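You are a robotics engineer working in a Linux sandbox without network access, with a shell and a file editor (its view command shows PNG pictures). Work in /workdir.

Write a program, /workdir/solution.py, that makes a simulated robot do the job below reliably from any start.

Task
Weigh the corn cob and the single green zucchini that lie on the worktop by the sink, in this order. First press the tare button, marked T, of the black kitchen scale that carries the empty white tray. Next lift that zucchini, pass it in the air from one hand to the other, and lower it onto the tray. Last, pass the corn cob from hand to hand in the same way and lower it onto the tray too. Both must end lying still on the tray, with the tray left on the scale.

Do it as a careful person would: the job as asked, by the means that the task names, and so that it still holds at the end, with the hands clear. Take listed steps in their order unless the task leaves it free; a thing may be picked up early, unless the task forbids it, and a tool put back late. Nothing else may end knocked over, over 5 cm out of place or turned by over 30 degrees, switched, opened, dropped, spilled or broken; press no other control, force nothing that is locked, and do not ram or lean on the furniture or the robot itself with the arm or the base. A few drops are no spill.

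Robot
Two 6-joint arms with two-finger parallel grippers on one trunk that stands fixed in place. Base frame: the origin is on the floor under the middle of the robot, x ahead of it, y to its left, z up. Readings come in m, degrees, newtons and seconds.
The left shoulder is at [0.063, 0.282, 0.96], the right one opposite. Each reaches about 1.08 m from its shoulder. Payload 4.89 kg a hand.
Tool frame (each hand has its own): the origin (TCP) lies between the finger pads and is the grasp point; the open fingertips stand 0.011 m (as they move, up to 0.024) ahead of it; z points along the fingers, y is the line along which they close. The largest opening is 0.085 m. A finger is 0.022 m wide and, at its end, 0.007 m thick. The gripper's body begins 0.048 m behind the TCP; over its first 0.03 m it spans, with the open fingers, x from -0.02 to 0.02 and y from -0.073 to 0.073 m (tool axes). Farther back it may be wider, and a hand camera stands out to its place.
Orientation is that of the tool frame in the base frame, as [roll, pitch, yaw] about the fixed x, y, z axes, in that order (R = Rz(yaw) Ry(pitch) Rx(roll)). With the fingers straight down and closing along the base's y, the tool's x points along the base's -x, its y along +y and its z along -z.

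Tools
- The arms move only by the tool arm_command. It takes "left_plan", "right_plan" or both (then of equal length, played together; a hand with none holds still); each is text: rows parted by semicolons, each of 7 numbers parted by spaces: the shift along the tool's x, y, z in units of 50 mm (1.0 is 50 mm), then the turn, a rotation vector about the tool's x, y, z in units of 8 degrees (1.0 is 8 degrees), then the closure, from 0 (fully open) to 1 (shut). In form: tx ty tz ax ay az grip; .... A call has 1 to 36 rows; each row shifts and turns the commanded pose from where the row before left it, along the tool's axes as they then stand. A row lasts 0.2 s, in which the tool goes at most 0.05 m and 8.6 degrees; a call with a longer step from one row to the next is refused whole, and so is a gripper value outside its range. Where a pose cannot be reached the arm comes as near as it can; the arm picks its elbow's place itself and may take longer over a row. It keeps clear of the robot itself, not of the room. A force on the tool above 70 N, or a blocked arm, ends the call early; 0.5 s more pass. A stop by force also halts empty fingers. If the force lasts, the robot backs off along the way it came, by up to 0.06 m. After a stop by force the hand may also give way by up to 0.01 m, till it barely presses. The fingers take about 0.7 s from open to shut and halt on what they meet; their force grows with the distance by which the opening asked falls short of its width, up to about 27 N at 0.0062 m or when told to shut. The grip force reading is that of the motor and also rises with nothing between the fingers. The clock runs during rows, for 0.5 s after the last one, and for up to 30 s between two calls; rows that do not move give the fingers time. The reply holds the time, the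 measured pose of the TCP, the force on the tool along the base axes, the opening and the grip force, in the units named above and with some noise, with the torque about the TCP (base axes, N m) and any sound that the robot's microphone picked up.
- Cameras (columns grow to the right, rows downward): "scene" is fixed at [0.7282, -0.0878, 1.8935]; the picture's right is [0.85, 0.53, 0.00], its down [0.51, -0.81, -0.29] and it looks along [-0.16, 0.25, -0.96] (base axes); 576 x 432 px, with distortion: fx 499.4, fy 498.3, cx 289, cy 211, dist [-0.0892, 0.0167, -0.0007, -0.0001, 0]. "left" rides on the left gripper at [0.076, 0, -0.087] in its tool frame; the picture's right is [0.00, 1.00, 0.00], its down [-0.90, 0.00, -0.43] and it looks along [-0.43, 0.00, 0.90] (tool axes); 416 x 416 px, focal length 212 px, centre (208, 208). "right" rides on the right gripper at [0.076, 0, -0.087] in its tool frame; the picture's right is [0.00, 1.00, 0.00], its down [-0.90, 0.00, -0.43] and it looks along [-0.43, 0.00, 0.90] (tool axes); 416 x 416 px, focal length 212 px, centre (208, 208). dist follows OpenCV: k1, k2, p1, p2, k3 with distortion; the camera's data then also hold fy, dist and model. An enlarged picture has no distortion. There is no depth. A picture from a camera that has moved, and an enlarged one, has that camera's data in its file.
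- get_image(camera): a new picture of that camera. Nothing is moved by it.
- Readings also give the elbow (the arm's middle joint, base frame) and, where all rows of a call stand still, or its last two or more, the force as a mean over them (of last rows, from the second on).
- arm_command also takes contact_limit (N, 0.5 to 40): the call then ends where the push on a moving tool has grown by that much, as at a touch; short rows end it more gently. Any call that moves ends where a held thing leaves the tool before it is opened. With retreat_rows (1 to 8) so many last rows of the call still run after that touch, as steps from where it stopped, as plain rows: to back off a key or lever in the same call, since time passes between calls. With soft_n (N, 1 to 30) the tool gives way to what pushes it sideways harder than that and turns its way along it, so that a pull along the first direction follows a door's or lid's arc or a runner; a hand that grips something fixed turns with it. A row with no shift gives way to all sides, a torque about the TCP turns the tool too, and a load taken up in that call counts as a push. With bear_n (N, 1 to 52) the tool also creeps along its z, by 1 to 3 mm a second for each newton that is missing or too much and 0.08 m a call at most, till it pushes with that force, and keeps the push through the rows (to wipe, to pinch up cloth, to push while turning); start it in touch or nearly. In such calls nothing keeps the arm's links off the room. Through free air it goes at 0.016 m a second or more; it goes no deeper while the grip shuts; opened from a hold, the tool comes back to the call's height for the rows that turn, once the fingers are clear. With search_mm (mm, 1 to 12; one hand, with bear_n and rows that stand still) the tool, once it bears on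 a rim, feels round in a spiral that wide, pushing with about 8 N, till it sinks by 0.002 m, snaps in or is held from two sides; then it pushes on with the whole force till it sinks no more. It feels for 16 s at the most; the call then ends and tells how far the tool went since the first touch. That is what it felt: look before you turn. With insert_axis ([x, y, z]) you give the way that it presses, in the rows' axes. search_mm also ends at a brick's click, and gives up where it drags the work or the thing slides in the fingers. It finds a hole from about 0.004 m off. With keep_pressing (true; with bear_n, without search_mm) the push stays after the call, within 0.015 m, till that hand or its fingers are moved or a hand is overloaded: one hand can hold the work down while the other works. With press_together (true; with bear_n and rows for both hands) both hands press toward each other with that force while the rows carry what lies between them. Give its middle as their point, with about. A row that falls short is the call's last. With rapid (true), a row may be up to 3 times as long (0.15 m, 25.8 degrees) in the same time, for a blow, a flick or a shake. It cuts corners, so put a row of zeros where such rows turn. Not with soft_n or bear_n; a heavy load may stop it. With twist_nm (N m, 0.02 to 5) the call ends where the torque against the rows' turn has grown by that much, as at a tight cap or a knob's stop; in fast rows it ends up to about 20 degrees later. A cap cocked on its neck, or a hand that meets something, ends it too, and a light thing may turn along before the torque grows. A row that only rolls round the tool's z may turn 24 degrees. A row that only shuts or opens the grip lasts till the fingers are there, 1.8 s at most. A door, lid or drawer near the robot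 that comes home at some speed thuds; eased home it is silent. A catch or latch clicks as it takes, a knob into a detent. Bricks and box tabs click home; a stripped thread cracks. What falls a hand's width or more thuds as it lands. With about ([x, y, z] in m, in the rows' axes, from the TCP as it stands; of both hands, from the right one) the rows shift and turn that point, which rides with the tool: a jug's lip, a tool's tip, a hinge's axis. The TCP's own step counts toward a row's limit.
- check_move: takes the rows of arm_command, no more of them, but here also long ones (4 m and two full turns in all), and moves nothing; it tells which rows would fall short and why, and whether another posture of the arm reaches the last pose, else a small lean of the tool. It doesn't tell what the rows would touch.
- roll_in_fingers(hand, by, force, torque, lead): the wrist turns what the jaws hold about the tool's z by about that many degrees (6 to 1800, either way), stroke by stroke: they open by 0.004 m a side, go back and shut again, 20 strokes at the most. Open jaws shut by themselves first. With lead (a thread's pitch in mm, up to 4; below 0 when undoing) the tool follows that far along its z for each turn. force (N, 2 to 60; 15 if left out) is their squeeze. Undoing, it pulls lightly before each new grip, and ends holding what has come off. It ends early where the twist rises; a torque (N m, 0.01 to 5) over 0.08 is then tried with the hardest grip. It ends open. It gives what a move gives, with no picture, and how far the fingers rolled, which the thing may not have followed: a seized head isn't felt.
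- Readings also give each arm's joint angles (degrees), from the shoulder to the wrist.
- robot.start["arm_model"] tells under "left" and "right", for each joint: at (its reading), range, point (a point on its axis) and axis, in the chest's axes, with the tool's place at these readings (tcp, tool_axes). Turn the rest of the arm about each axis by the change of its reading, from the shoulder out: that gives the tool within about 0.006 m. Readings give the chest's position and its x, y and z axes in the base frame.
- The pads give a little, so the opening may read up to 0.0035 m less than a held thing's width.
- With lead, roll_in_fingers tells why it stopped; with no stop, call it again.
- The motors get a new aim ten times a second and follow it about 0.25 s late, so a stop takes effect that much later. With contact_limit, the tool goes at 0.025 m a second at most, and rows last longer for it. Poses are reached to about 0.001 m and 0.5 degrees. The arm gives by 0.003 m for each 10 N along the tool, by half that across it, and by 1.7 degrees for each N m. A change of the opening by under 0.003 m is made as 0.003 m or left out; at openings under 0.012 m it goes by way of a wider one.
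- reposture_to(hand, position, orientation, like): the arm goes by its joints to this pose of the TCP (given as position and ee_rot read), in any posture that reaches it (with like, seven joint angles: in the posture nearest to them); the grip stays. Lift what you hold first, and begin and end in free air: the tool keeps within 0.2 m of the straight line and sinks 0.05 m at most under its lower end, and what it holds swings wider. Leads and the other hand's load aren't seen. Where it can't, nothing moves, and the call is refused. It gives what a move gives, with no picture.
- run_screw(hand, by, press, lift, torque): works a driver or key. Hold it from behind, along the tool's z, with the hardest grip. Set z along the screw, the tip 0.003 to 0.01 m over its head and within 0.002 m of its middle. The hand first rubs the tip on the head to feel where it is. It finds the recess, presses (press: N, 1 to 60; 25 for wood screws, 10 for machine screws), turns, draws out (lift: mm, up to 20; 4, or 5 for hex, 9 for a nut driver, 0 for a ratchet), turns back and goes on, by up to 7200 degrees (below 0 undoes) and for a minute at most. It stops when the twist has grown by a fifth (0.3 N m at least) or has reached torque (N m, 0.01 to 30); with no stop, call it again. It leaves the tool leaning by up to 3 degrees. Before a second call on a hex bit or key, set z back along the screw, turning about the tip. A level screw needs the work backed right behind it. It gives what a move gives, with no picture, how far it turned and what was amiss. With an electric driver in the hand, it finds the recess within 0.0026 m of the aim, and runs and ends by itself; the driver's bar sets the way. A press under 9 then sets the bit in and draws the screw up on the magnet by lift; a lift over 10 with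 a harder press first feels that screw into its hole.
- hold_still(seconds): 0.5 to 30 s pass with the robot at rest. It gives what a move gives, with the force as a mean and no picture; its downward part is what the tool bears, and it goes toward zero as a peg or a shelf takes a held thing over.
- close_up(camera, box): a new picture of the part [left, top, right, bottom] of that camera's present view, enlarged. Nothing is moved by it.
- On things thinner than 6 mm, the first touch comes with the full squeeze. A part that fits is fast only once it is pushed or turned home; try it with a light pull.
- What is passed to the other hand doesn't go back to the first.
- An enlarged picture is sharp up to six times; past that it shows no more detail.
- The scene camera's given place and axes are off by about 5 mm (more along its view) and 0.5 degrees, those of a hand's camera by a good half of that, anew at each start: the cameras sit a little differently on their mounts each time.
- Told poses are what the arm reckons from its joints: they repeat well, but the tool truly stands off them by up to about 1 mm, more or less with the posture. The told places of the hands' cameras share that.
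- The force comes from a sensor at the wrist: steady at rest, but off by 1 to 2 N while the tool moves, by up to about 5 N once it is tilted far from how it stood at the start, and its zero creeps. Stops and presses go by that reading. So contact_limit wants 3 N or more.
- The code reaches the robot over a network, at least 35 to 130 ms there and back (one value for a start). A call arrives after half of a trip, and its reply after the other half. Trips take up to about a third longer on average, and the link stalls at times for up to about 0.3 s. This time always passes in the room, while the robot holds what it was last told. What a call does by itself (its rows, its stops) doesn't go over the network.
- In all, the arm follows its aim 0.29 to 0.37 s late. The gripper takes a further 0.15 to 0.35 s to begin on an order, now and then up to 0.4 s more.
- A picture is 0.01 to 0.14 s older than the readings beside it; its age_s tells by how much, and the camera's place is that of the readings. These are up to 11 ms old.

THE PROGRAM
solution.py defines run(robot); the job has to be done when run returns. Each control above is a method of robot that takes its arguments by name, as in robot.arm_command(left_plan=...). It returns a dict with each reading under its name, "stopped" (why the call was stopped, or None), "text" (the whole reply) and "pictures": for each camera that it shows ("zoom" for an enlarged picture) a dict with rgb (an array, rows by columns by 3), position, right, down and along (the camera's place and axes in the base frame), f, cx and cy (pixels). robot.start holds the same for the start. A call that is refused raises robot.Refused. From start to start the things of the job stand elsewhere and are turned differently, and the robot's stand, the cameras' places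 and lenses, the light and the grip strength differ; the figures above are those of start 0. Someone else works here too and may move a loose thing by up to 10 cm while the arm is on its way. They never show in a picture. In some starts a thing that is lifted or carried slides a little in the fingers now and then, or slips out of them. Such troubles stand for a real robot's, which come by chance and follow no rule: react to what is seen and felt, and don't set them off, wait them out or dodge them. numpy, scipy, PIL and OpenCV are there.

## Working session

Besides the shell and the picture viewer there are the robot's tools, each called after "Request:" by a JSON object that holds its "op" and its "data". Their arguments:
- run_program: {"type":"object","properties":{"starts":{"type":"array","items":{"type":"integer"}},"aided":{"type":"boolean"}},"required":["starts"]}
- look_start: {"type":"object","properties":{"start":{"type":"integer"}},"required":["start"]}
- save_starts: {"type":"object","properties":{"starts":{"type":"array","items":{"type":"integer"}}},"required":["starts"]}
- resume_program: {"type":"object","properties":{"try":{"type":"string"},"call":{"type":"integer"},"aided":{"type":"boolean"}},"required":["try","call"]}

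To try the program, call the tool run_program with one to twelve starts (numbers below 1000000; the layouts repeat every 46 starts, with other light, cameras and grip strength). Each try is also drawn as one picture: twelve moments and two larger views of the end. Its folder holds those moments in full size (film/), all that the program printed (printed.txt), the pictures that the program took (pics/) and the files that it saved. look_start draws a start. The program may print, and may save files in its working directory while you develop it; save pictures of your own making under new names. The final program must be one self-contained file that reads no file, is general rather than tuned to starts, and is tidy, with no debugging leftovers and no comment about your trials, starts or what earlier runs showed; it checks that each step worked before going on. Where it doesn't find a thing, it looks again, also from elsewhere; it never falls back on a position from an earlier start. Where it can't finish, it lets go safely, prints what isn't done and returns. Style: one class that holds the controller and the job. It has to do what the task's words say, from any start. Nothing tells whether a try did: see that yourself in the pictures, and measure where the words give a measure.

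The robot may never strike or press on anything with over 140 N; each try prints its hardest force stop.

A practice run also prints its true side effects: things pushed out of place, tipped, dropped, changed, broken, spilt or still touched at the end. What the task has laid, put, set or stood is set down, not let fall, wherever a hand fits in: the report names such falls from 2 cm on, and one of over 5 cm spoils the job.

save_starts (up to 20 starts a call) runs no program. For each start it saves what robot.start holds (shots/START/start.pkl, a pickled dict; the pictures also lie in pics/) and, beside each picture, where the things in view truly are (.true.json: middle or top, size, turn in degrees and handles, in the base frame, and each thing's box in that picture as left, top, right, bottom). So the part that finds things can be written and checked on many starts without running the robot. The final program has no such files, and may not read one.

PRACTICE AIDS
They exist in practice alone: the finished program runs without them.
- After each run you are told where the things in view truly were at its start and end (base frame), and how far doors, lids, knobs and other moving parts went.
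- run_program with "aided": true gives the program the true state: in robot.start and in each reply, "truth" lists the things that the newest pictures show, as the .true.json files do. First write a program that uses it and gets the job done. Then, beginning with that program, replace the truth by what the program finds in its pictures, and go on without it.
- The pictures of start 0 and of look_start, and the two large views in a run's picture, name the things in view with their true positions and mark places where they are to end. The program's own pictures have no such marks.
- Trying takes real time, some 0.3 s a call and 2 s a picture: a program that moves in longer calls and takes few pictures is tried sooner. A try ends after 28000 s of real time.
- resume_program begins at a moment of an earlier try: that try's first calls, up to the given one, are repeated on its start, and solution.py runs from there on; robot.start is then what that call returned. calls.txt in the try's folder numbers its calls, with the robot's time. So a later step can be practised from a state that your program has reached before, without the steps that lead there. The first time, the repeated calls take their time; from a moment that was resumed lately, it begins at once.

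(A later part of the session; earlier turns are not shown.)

```bash
cd /workdir && wc -l job.py dev.py && sed -n 1,330p job.py
```

```text
 1173 job.py
   58 dev.py
 1231 total
"""Tare a kitchen scale, then pass a zucchini and a corn cob from hand to hand onto its tray.

Poses are 4 x 4 matrices in the base frame, lengths are in metres and angles in degrees.
Solids are stood in for by spheres, given as rows of (x, y, z, radius).
"""

from types import SimpleNamespace

import cv2
import numpy as np
from numpy.linalg import inv, norm
from scipy.spatial import cKDTree
from scipy.spatial.transform import Rotation

# The robot.
SIDE = {"left": 1, "right": -1}
OTHER = {"left": "right", "right": "left"}
ARM_BASE = np.array([0.06, 0.42, 0.96])
UPPER_ARM, FOREARM, WRIST_OFFSET, WRIST_LINK, HAND_LENGTH = 0.425, 0.392, 0.134, 0.100, 0.242
REST_PLACE = np.array([0.36, 0.30, 1.20])
WIDE, SHUT = 0.085, 0.0
ROW_SHIFT, ROW_TURN, MAX_ROWS = 0.05, 8.0, 36

# The workplace. The scale's frame lies under its display, with x toward the tray.
WORKTOP, SCALE_TOP, BUTTON_TOP, TRAY_FLOOR, TRAY_RIM = 0.910, 0.928, 0.931, 0.931, 0.946
WORK_CENTRE, WORK_HALF = (0.88, -0.06), (0.35, 0.72)
WALL_X = 1.18
CLUTTER_HEIGHT = 0.085
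SCALE_MIDDLE, SCALE_HALF = 0.086, (0.110, 0.085)
DISPLAY_HALF, BUTTON_Y = (0.0125, 0.030), -0.055
TRAY_MIDDLE, TRAY_HALF, TRAY_WALL = 0.126, (0.095, 0.150), 0.005

# The vegetables, in the order of the job: (place along the axis, radius) in mm, where their
# telling colour begins, and how far from the middle a hand may hold them (best place first).
VEGETABLES = (
    dict(name="zucchini", coloured_from=-0.066, holds=(0.022, 0.030, 0.038),
         profile=((-65, 2), (-63.5, 7), (-59, 13.5), (-54, 17), (-49, 19.5), (-39, 21.5),
                  (-15, 22.2), (15, 21.5), (33, 20.5), (41, 17.5), (50, 13), (57, 7), (60, 3))),
    dict(name="corn cob", coloured_from=-0.088, holds=(0.026, 0.038, 0.050),
         profile=((-112, 7), (-100, 13), (-88, 18.5), (-81, 22), (-60, 24), (-15, 24), (20, 23),
                  (50, 21), (75, 18), (92, 14.5), (104, 10), (110, 5), (112, 1))),
)

# The manner of working.
STAND_OFF, LIFT = 0.08, 0.06
HAND_SPACING = 0.044
WANTED_GAP = 0.012
ATTEMPTS = 6


class WeighingJob:
    """Finds the things, plans the two arms' moves and carries out the weighing."""

    def __init__(self, robot):
        self.robot = robot
        self.readings = robot.start
        self.aim = {hand: self._tool(hand) for hand in SIDE}
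        self.opening = {hand: WIDE for hand in SIDE}
        self.camera_shift = {camera: np.zeros(3) for camera in ("left", "right", "scene")}
        self.scale = self.tray = self.clutter = None
        self.bumps = np.empty((0, 3))
        self.things = [self._describe(**kind) for kind in VEGETABLES]

    @staticmethod
    def _describe(name, coloured_from, holds, profile):
        """A vegetable's shape, with its axis along x, and what is known of its whereabouts."""
        stations, radii = np.array(profile).T / 1000
        angles = np.linspace(0, 2 * np.pi, 20, endpoint=False)
        skin = [(s, r * np.cos(a), r * np.sin(a))
                for s, r in zip(stations, radii) if s >= coloured_from for a in angles]
        core = np.linspace(stations[0] + 0.012, stations[-1] - 0.012, 11)
        spheres = np.column_stack([core, 0 * core, 0 * core, np.interp(core, stations, radii)])
        return SimpleNamespace(
            name=name, stations=stations, radii=radii, radius=radii.max(), holds=holds,
            coloured_from=coloured_from, skin=np.array(skin), spheres=spheres,
            lying=None, holder=None, in_hand=None, taker=None, set_down=False)

    # ------------------------------------------------------------------ the job

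    def work(self):
        """Does the whole job, or lets go safely and prints what is left undone."""
        undone = ["pressing the tare button"] + [f"weighing the {t.name}" for t in self.things]
        try:
            self._get_ready()
            self._tare()
            undone.pop(0)
            for thing in self.things:
                self._weigh(thing)
                undone.pop(0)
            undone.append("leaving both vegetables still on the tray, and the tray on the scale")
            self._check_result()
        except (RuntimeError, self.robot.Refused) as trouble:
            print(f"Giving up: {trouble}.")
            try:
                self._let_go()
            except (RuntimeError, self.robot.Refused) as further:
                print(f"The hands could not be cleared: {further}.")
            print(f"Not done: {'; '.join(undone)}.")
        else:
            print("Done: the zucchini and the corn cob lie still on the tared scale's tray.")

    def _get_ready(self):
        for hand in SIDE:
            self._grip(hand, WIDE)
            self._rest(hand)
            self._calibrate(hand)

    def _tare(self):
        """Presses T until the display shows a single digit."""
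        for _ in range(ATTEMPTS):
            try:
                self._survey()
                self._press_button()
                print("The scale is tared.")
                return
            except RuntimeError as trouble:
                print(f"Taring: {trouble}.")
                self._let_go()
        raise RuntimeError("the scale could not be tared")

    def _press_button(self):
        hand, press = self._plan_press()
        self._travel(hand, self._backed(press))
        scale, _ = self._read_panel(self._look(hand), self.scale)
        shift = (scale - self.scale) @ [0, BUTTON_Y, 0, 1]
        if norm(shift) > 0.03:
            raise RuntimeError("the scale has been moved")
        self.camera_shift["scene"] += shift[:3]
        self.scale, self.tray, press = (
            self._pose(*shift[:3]) @ pose for pose in (self.scale, self.tray, press))
        self._grip(hand, SHUT)
        self._glide(hand, self._pose(z=0.012) @ press)
        self._glide(hand, self._pose(z=-0.007) @ press, step=0.002, contact_limit=6)
        self._glide(hand, self._pose(z=0.02) @ press)
        self._glide(hand, self._backed(press))
        self._grip(hand, WIDE)
        _, zeroed = self._read_panel(self._look(hand), self.scale)
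        if not zeroed:
            raise RuntimeError("the display has not gone to zero")

    def _weigh(self, thing):
        """Gets one vegetable onto the tray; once passed on, it stays with the second hand."""
        for attempt in range(ATTEMPTS + 1):
            self._survey(thing)
            if thing.set_down and self._on_tray(thing):
                print(f"The {thing.name} lies on the tray.")
                return
            if attempt == ATTEMPTS:
                break
            try:
                self._pick_up(thing)
                if thing.taker is None:
                    self._pass_over(thing)
                self._put_down(thing, *self._tray_spots(thing))
                thing.set_down = True
            except RuntimeError as trouble:
                print(f"Weighing the {thing.name}: {trouble}.")
                self._let_go()
        raise RuntimeError(f"the {thing.name} could not be put on the tray")

    def _check_result(self):
        """Waits until both vegetables lie still on the tray, and puts back one that has left it."""
        for _ in range(2 * ATTEMPTS):
            before = [thing.lying for thing in self.things]
            self._note(self.robot.hold_still(seconds=2))
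            self._survey(*self.things)
            strays = [thing for thing in self.things if not self._on_tray(thing)]
            if strays:
                self._weigh(strays[0])
            elif all(old is not None and norm(thing.lying[:2, 3] - old[:2, 3]) < 0.002
                     for thing, old in zip(self.things, before)):
                break
        else:
            raise RuntimeError("the vegetables do not come to rest on the tray")
        middle = (inv(self.scale) @ self.tray)[:2, 3] - (SCALE_MIDDLE, 0)
        if np.any(np.abs(middle) > SCALE_HALF):
            raise RuntimeError("the tray has left the scale")

    def _pick_up(self, thing):
        """Looks from close by, following the vegetable if it was moved, then takes and lifts it."""
        hands = [thing.taker] if thing.taker else list(SIDE)
        plan = self._plan_pick(thing, hands)
        hand = plan.hand
        for _ in range(ATTEMPTS):
            self._travel(hand, self._backed(plan.tool))
            if not self._find(thing, self._look(hand), near=thing.lying):
                raise RuntimeError("it is no longer where it was seen")
            plan = self._plan_pick(thing, [hand])
            if self._is_near(self.aim[hand], self._backed(plan.tool), 0.025, 25):
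                break
        else:
            raise RuntimeError("it keeps moving")
        self._travel(hand, self._backed(plan.tool))
        self._grip(hand, plan.opening)
        self._glide(hand, self._backed(plan.tool, 0.05))
        if self._glide(hand, plan.tool, step=0.005, contact_limit=6):
            if not self._is_near(self._tool(hand), plan.tool, 0.004, 3):
                self.bumps = np.vstack([self.bumps, self._lowest_finger(hand)])
                raise RuntimeError("the fingers met something on the way down")
        thing.set_down = False
        self._take_hold(thing, hand, plan.grip)
        if abs(self._held_at(thing)) > thing.holds[-1] + 0.008:
            self._release(thing, hand, plan.opening)
            raise RuntimeError("the hold was too near its end")
        self._glide(hand, self._lifted(self.aim[hand]), step=0.012)
        thing.lying = None
        self._track(thing, [hand])

    def _pass_over(self, thing):
        """Brings the hands together; the first lets go only when the second has a firm hold."""
        giver, taker = thing.holder, OTHER[thing.holder]
        for _ in range(ATTEMPTS):
            plan = self._plan_meeting(thing)
            self._travel(giver, plan.giver)
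            self._travel(taker, self._backed(plan.taker))
            self._track(thing, [giver, taker])
            target = self._tool(giver) @ thing.in_hand @ plan.turn @ plan.grip
            if self._is_near(target, plan.taker, 0.008, 10):
                self._glide(taker, self._backed(target, 0.05))
                bumped = self._glide(taker, target, step=0.005, contact_limit=6)
                self._check_hold()
                if not bumped:
                    self._grip(taker, SHUT)
                    if self._has_hold(taker, thing):
                        break
                    self._grip(taker, WIDE)
                self._glide(taker, self._backed(target))
            self._rest(taker)
            self._track(thing, [giver])
        else:
            raise RuntimeError("the second hand got no hold")
        thing.holder, thing.taker, thing.in_hand = taker, taker, inv(plan.grip)
        self._grip(giver, WIDE)
        self._glide(giver, self._backed(self.aim[giver]), step=0.015)
        self._track(thing, [taker, giver])
        self._rest(giver)
        print(f"The {thing.name} has passed from the {giver} hand to the {taker}.")

    def _put_down(self, thing, spots, spot_cost):
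        """Lowers the held vegetable onto one of the spots until it is felt to rest there."""
        hand = thing.holder
        for _ in range(ATTEMPTS):
            hold = inv(thing.in_hand)
            plan = self._plan_placing(thing, hand, hold[None], 0, spots, spot_cost)
            self._travel(hand, self._lifted(plan.tool))
            self._track(thing, [hand])
            tool = plan.tool @ inv(hold) @ inv(thing.in_hand)
            if self._is_near(tool, plan.tool, 0.004, 4):
                break
        self._glide(hand, self._lifted(tool, 0.014), step=0.012)
        if not self._glide(hand, self._pose(z=-0.02) @ tool, step=0.0015, contact_limit=3.5):
            raise RuntimeError("it was not felt to touch down")
        if self._tool(hand)[2, 3] > tool[2, 3] + 0.011:
            self._glide(hand, self._lifted(tool))
            raise RuntimeError("it touched down too early")
        self._release(thing, hand, plan.opening)

    def _take_hold(self, thing, hand, grip):
        self._grip(hand, SHUT)
        if not self._has_hold(hand, thing):
            raise RuntimeError("the fingers closed on nothing")
        thing.holder, thing.in_hand = hand, inv(grip)
        self._track(thing, [hand])

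    def _release(self, thing, hand, opening):
        thing.lying, thing.holder = self._tool(hand) @ thing.in_hand, None
        self._grip(hand, opening)
        self._glide(hand, self._backed(self.aim[hand]), step=0.012)
        self._grip(hand, WIDE)

    def _let_go(self):
        """Sets down whatever is still held, on the worktop, and clears both hands away."""
        for thing in self.things:
            if thing.holder and not self._has_hold(thing.holder, thing):
                thing.holder = thing.lying = None
        holders = [thing.holder for thing in self.things]
        for hand in SIDE:
            if hand not in holders and self.aim[hand][0, 3] > REST_PLACE[0] + 0.05:
                self._grip(hand, max(self.opening[hand], 0.06))
                self._glide(hand, self._backed(self.aim[hand], 0.06))
                self._grip(hand, WIDE)
                self._rest(hand)
        for thing in self.things:
            if thing.holder:
                hand = thing.holder
                try:
                    self._put_down(thing, *self._worktop_spots(thing))
                except RuntimeError as trouble:
                    print(f"Setting the {thing.name} down: {trouble}.")
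                    self._feel_down(thing, hand)
                self._rest(hand)

    def _feel_down(self, thing, hand):
        """The last resort: straight down until something bears the vegetable, then open."""
        if thing.holder:
            fall = self._pose(z=WORKTOP - self.aim[hand][2, 3])
            self._glide(hand, fall @ self.aim[hand], step=0.003, contact_limit=4)
            self._release(thing, hand, 0.065)
        self._grip(hand, WIDE)

    def _has_hold(self, hand, thing):
        return abs(self.readings[f"{hand}_finger_gap"] - 1.8 * thing.radius) < 0.012

    def _check_hold(self):
        for thing in self.things:
            if thing.holder and not self._has_hold(thing.holder, thing):
                thing.holder = thing.lying = None
                raise RuntimeError(f"the {thing.name} has slipped out of the hand")

    def _on_tray(self, thing):
        """Whether the vegetable lies inside the rim, down on the tray's floor."""
        spheres = self._carry(inv(self.tray) @ thing.lying, thing.spheres)
        return (self._outline(spheres, TRAY_HALF).max() < 0
                and thing.lying[2, 3] < TRAY_FLOOR + thing.radius + 0.01)

    @staticmethod
    def _held_at(thing):
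        """Where along its axis the pads hold the vegetable."""
        return (inv(thing.in_hand) @ [0, 0, 0.004, 1])[0]

    # ------------------------------------------------------------------ planning

    def _plan_press(self):
        """The hand, and its pose with the shut fingertips on the button."""
        lean, heading, yaw = self._grid(range(0, 41, 5), range(-60, 61, 20), range(-30, 31, 10))
        frames = (self.scale @ self._pose(y=BUTTON_Y, z=BUTTON_TOP, pitch=-lean, yaw=heading)
                  @ self._pose(roll=180, yaw=yaw - heading + 180))
        downhill = np.clip(-frames[:, 2, :2] * 0.1, (-0.008, -0.005), (0.008, 0.005))
        tools = frames @ self._pose(*-downhill.T, -self._finger_tip(SHUT))
        options = []
```

```bash
cd /workdir && cat dev.py && head -80 runs/006_start0/printed.txt && ls runs/006_start0 runs/006_start0/film
```

```text
"""Practice harness: records calls, compares the vision with the truth, optionally uses the truth."""
import sys,pickle,time,copy; sys.path.insert(0,'/workdir')
import numpy as np, job
from numpy.linalg import inv
W=job.WeighingJob; P=W._pose
def yaw(V): return np.degrees(np.arctan2(V[1,0],V[0,0]))
def wrap(a): return (a+180)%360-180
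class Rec:
    def __init__(s,r): s.r=r; s.start=r.start; s.Refused=r.Refused; s.n=0; s.truth={}; s.t=0
    def __getattr__(s,k):
        def f(**a):
            s.n+=1; r=getattr(s.r,k)(**a); s.t=r.get('time',s.t)
            if r.get('pictures'): s.truth={t['name']:t for t in r.get('truth',[])}
            extra=[l for l in r['text'].splitlines() if not l.startswith(('time','left_','right_','chest','left joints','right joints'))] if k=='arm_command' else []
            if extra:
                h='left' if 'left_plan' in a else 'right'
                print(f'  [{s.n} t{s.t}]',h,r[h+'_position'],r[h+'_wrist_force'],r[h+'_finger_gap'],' / '.join(e[:110] for e in extra))
            return r
        return f
def true_pose(t,like):
    c=[P(*t['centre'],pitch=sg*t['tilt'],yaw=t['yaw']) for sg in (1,-1)]
    return max(c,key=lambda V:abs(V[:3,0]@like[:3,0]))
class Dev(W):
    USE=False
    def __init__(s,r): s.data=[]; s.seen=[]; s.truths=[]; super().__init__(r)
    def _look(s,c):
        v=super()._look(c); s.seen.append(v); s.truths.append(s.robot.truth); v.n=s.robot.n; return v
    def pack(s,v): return dict(camera=v.camera,rgb=v.rgb.astype(np.uint8),position=v.position,axes=v.axes,focal=v.focal,centre=v.centre,distortion=v.distortion,n=getattr(v,'n',0))
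    def ctx(s): return dict(readings={k:v for k,v in s.readings.items() if k not in('pictures','text','truth','arm_model')},scale=s.scale,tray=s.tray,things=copy.deepcopy([(t.lying,t.holder,t.in_hand) for t in s.things]))
    def _calibrate(s,h):
        super()._calibrate(h); print('  cal',h,(s.camera_shift[h]*1000).round(1))
    def _read_panel(s,v,g):
        s.data.append(dict(kind='panel',views=[s.pack(v)],guess=g))
        r=super()._read_panel(v,g); t=s.robot.truth.get('kitchen scale tare button')
        if t: print('  panel',v.camera,(((r[0]@[0,-0.055,0,1])[:2]-t['centre'][:2])*1000).round(1),round(yaw(r[0]),1),r[1])
        return r
    def _find(s,t,v,near=None):
        tr=s.truths[-1].get(t.name); c=s.ctx(); f=super()._find(t,v,near)
        s.data.append(dict(kind='find',name=t.name,views=[s.pack(v)],near=near,truth=tr,**c))
        if tr:
            print(f'  find[{v.n}]',v.camera,t.name,tr['centre'],tr['yaw'],tr['tilt'],'err',*((((t.lying[:3,3]-tr['centre'])*1000).round(),round(wrap(yaw(t.lying)-tr['yaw']))) if f else ('NOT FOUND',)))
            if s.USE: t.lying=s._resting(t,*tr['centre'][:2],tr['yaw']); return True
        return f
    def _track(s,t,cams):
        c=s.ctx(); old=t.in_hand; super()._track(t,cams); tool=s._tool(t.holder); k=len(cams)
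        tr=next((x[t.name] for x in s.truths[-k:] if t.name in x),None)
        s.data.append(dict(kind='track',name=t.name,views=[s.pack(v) for v in s.seen[-k:]],truth=tr,**c))
        pit=lambda H:np.degrees(np.arctan2(H[2,0],H[0,0]))
        if tr:
            H=inv(tool)@true_pose(tr,tool@t.in_hand)
            print(f'  track[{s.robot.n}]',cams,'gap',s.readings[t.holder+'_finger_gap'],'true-prior',((H-old)[:3,3]*1000).round(),round(wrap(pit(H)-pit(old))),'err',((t.in_hand-H)[:3,3]*1000).round(),round(wrap(pit(t.in_hand)-pit(H))),'skew',round(np.degrees(H[1,0])))
            if s.USE:
                t.in_hand=P(pitch=-wrap(pit(H)-pit(old)))@old; t.in_hand[:3,3]=H[:3,3]*(1,0,1)
        else: print(f'  track[{s.robot.n}]',cams,'change',((t.in_hand-old)[:3,3]*1000).round(),round(wrap(pit(t.in_hand)-pit(old))))
def go(robot,use):
    Dev.USE=use; J=Dev(Rec(robot))
    try: J.work()
    finally: pickle.dump(J.data,open('data.pkl','wb'))
  cal left [2.1 0.8 3.9]
  cal right [-4.1  2.9  0.3]
  panel scene [3.  4.8] 0.0 False
  find[5] scene zucchini [0.778, 0.303, 0.933] -8.0 0 err [ 4.  7. -1.] 0
  find[5] scene corn cob [0.647, -0.078, 0.933] 31.0 2 err [3. 5. 1.] 0
  panel left [ 1.6 -0.5] 2.0 False
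  [11 t19.4] left [0.7659, 0.0493, 0.9514] [-0.7, 0.5, 5.2] 0.0 heard: click
  panel left [0.4 0.5] 1.1 True
The scale is tared.
  panel scene [ 1.5 -0.3] 0.0 True
  find[17] scene zucchini [0.778, 0.303, 0.933] -8.0 0 err [ 3.  1. -1.] 0
  find[17] scene corn cob [0.647, -0.078, 0.933] 31.0 2 err [ 1. -1.  1.] 0
  find[20] left zucchini [0.778, 0.303, 0.933] -8.0 0 err [ 0.  0. -1.] 0
  track[24] ['left'] gap 0.0423 true-prior [-0.  0. -0.] 1 err [-1. -0.  6.] -5 skew 1
  track[26] ['left'] gap 0.0423 true-prior [-0. -0.  0.] 0 err [-2.  0.  7.] 0 skew 1
  track[30] ['left', 'right'] gap 0.0423 true-prior [-0.  0. -1.] 14 err [ 0. -0. -2.] -14 skew 5
  track[32] ['left'] gap 0.0423 true-prior [0. 0. 0.] -29 err [-3. -0.  8.] 13 skew -3
  track[36] ['left', 'right'] gap 0.0423 true-prior [-1.  1.  1.] 21 err [-0. -1. -0.] -6 skew 3
  track[38] ['left'] gap 0.0423 true-prior [ 0.  1. -0.] -41 err [ 1. -1. 11.] 19 skew -8
  track[42] ['left', 'right'] gap 0.0423 true-prior [ 0. -0.  0.] 34 err [ 2.  0. -6.] -6 skew 1
  track[44] ['left'] gap 0.0423 true-prior [ 0. -0. -0.] 0 err [ 0.  0. 12.] -15 skew 1
  track[48] ['left', 'right'] gap 0.0423 true-prior [ 0.  1. -0.] 14 err [-0. -1. -0.] -14 skew 5
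  track[50] ['left'] gap 0.0423 true-prior [0. 1. 0.] -29 err [-2. -1.  6.] 14 skew -3
  track[54] ['left', 'right'] gap 0.0423 true-prior [-0.  0.  0.] 21 err [-1. -0. -1.] -6 skew 3
  track[56] ['left'] gap 0.0423 true-prior [0. 0. 0.] 0 err [-0. -0. 12.] -21 skew 3
  track[61] ['left', 'right'] gap 0.0423 true-prior [1. 1. 1.] -38 err [-3. -1. -1.] 31 skew -26
  track[64] ['left'] gap 0.0423 true-prior [ 0.  1. -0.] 0 err [-4. -1.  5.] 32 skew -26
Weighing the zucchini: the second hand got no hold.
Setting the zucchini down: no place for it can be reached.
  [65 t167.1] left [0.8613, 0.0103, 0.9666] [1.3, 2.6, -0.5] 0.0423 stopped in row 24 (left hand): the force on the tool changed by as much as was asked; the commanded pose now l
  panel scene [ 1.5 -0.3] 0.0 False
  find[70] scene zucchini [0.853, -0.012, 0.955] -179.0 0 err [ 2. -2. -2.] -1
  find[70] scene corn cob [0.647, -0.078, 0.933] 31.0 2 err [ 1. -1.  1.] 0
  find[73] left zucchini [0.853, -0.012, 0.955] -179.0 0 err [-3.  0. -2.] -1
  track[77] ['left'] gap 0.04 true-prior [-0. -2. -2.] -1 err [-1.  2. 10.] 4 skew -1
  track[79] ['left'] gap 0.04 true-prior [-0. -1.  1.] 0 err [-6.  1. 11.] 4 skew -1
  track[83] ['left', 'right'] gap 0.04 true-prior [-1.  0. -1.] -35 err [ 1. -0. -1.] 32 skew 8
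  track[85] ['left'] gap 0.04 true-prior [0. 0. 0.] 0 err [-4. -0.  8.] 35 skew 8
  track[89] ['left', 'right'] gap 0.04 true-prior [-0. -0.  0.] 40 err [1. 0. 2.] -6 skew 0
  track[91] ['left'] gap 0.04 true-prior [ 0. -0. -0.] 0 err [-5.  0. 14.] -11 skew 0
  track[95] ['left', 'right'] gap 0.04 true-prior [ 1.  0. -1.] -35 err [ 3. -0.  0.] 28 skew 7
  track[97] ['left'] gap 0.04 true-prior [ 0.  0. -0.] 0 err [-4. -0.  9.] 30 skew 7
  track[101] ['left', 'right'] gap 0.04 true-prior [-1. -0.  1.] 36 err [2. 0. 3.] -7 skew 0
  track[103] ['left'] gap 0.04 true-prior [ 0. -1. -0.] 0 err [-6.  1. 16.] -9 skew -1
  track[107] ['left', 'right'] gap 0.04 true-prior [ 1.  0. -1.] -36 err [ 4. -0.  1.] 28 skew 8
  track[109] ['left'] gap 0.04 true-prior [0. 0. 0.] 0 err [-4. -0. 10.] 30 skew 8
  track[113] ['left', 'right'] gap 0.04 true-prior [-1. -1.  0.] 35 err [2. 1. 3.] -7 skew 0
  track[115] ['left'] gap 0.04 true-prior [ 0. -1.  0.] 0 err [-6.  1. 16.] -10 skew 0
Weighing the zucchini: the second hand got no hold.
  track[118] ['left'] gap 0.04 true-prior [ 1. -0. -1.] -21 err [-6.  0. 11.] 19 skew 0
Setting the zucchini down: no place for it can be reached.
  [119 t319.1] left [0.6888, 0.081, 0.95] [-0.6, 0.3, -1.1] 0.04 stopped in row 22 (left hand): the force on the tool changed by as much as was asked; the commanded pose now l
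  panel scene [ 1.5 -0.3] 0.0 True
  find[124] scene zucchini [0.691, 0.1, 0.933] -118.0 0 err [ 1. -0. -1.] 0
  find[124] scene corn cob [0.647, -0.078, 0.933] 31.0 2 err [ 1. -1.  1.] 0
  find[127] left zucchini [0.691, 0.1, 0.933] -118.0 0 err [ 2.  2. -1.] -1
  track[131] ['left'] gap 0.0405 true-prior [-1. -0. -2.] -1 err [7. 0. 0.] -18 skew 0
  track[133] ['left'] gap 0.0405 true-prior [0. 0. 0.] 0 err [ 2. -0.  6.] -11 skew 0
  track[138] ['left', 'right'] gap 0.0405 true-prior [-1.  0.  0.] -15 err [13. -0. -7.] -2 skew 4
  track[140] ['left'] gap 0.0405 true-prior [ 0.  0. -0.] 0 err [ 4. -0.  4.] 4 skew 4
  track[144] ['left', 'right'] gap 0.0405 true-prior [-0. -0. -0.] 21 err [1. 0. 2.] -9 skew -2
  track[146] ['left'] gap 0.0405 true-prior [-1.  0.  0.] 0 err [ 5. -0.  6.] -19 skew -2
  track[150] ['left', 'right'] gap 0.0405 true-prior [ 1.  1. -1.] -17 err [ 5. -1. -1.] 5 skew 3
  track[152] ['left'] gap 0.0405 true-prior [ 0.  1. -0.] 0 err [ 4. -1.  5.] 1 skew 3
  track[156] ['left', 'right'] gap 0.0405 true-prior [-0.  1.  1.] 17 err [ 1. -1.  2.] -10 skew -3
  track[158] ['left'] gap 0.0405 true-prior [ 0.  1. -0.] 0 err [ 2. -1.  7.] -17 skew -3
  track[162] ['left', 'right'] gap 0.0405 true-prior [0. 1. 0.] -17 err [ 2. -1.  1.] 7 skew 3
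  track[164] ['left'] gap 0.0405 true-prior [0. 1. 0.] 0 err [ 5. -1.  4.] -1 skew 3
  track[168] ['left', 'right'] gap 0.0405 true-prior [-1.  0.  0.] 18 err [ 1. -0.  2.] -12 skew -3
  track[170] ['left'] gap 0.0405 true-prior [ 0.  0. -0.] -35 err [ 5. -0.  6.] 13 skew 6
Weighing the zucchini: the second hand got no hold.
Setting the zucchini down: no place for it can be reached.
  [171 t454.1] left [0.8408, 0.0251, 0.9635] [-0.3, 1.4, 0.9] 0.0405 stopped in row 23 (left hand): the force on the tool changed by as much as was asked; the commanded pose now l
  panel scene [ 1.5 -0.3] 0.0 False
  find[176] scene zucchini [0.848, -0.001, 0.962] 89.0 12 err [ 3. -1. -2.] -1
  find[176] scene corn cob [0.647, -0.078, 0.933] 31.0 2 err [ 1. -1.  1.] 0
  find[179] left zucchini [0.848, -0.001, 0.962] 89.0 12 err [ 0.  2. -2.] 0
  track[183] ['left'] gap 0.0428 true-prior [ 1. -0. -3.] 1 err [-5.  0.  6.] 1 skew -1
  track[185] ['left'] gap 0.0428 true-prior [-0.  0.  0.] 0 err [-4. -0.  5.] 3 skew -1
  track[189] ['left', 'right'] gap 0.0428 true-prior [-0.  1. -0.] 35 err [-1. -1.  1.] -35 skew 28
runs/006_start0:
calls.txt
data.pkl
film
film.png
pics
printed.txt
solution.py

runs/006_start0/film:
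00_0s.png
01_31s.png
02_63s.png
03_107s.png
04_161s.png
05_222s.png
06_321s.png
07_449s.png
08_620s.png
09_716s.png
10_827s.png
11_887s.png
```

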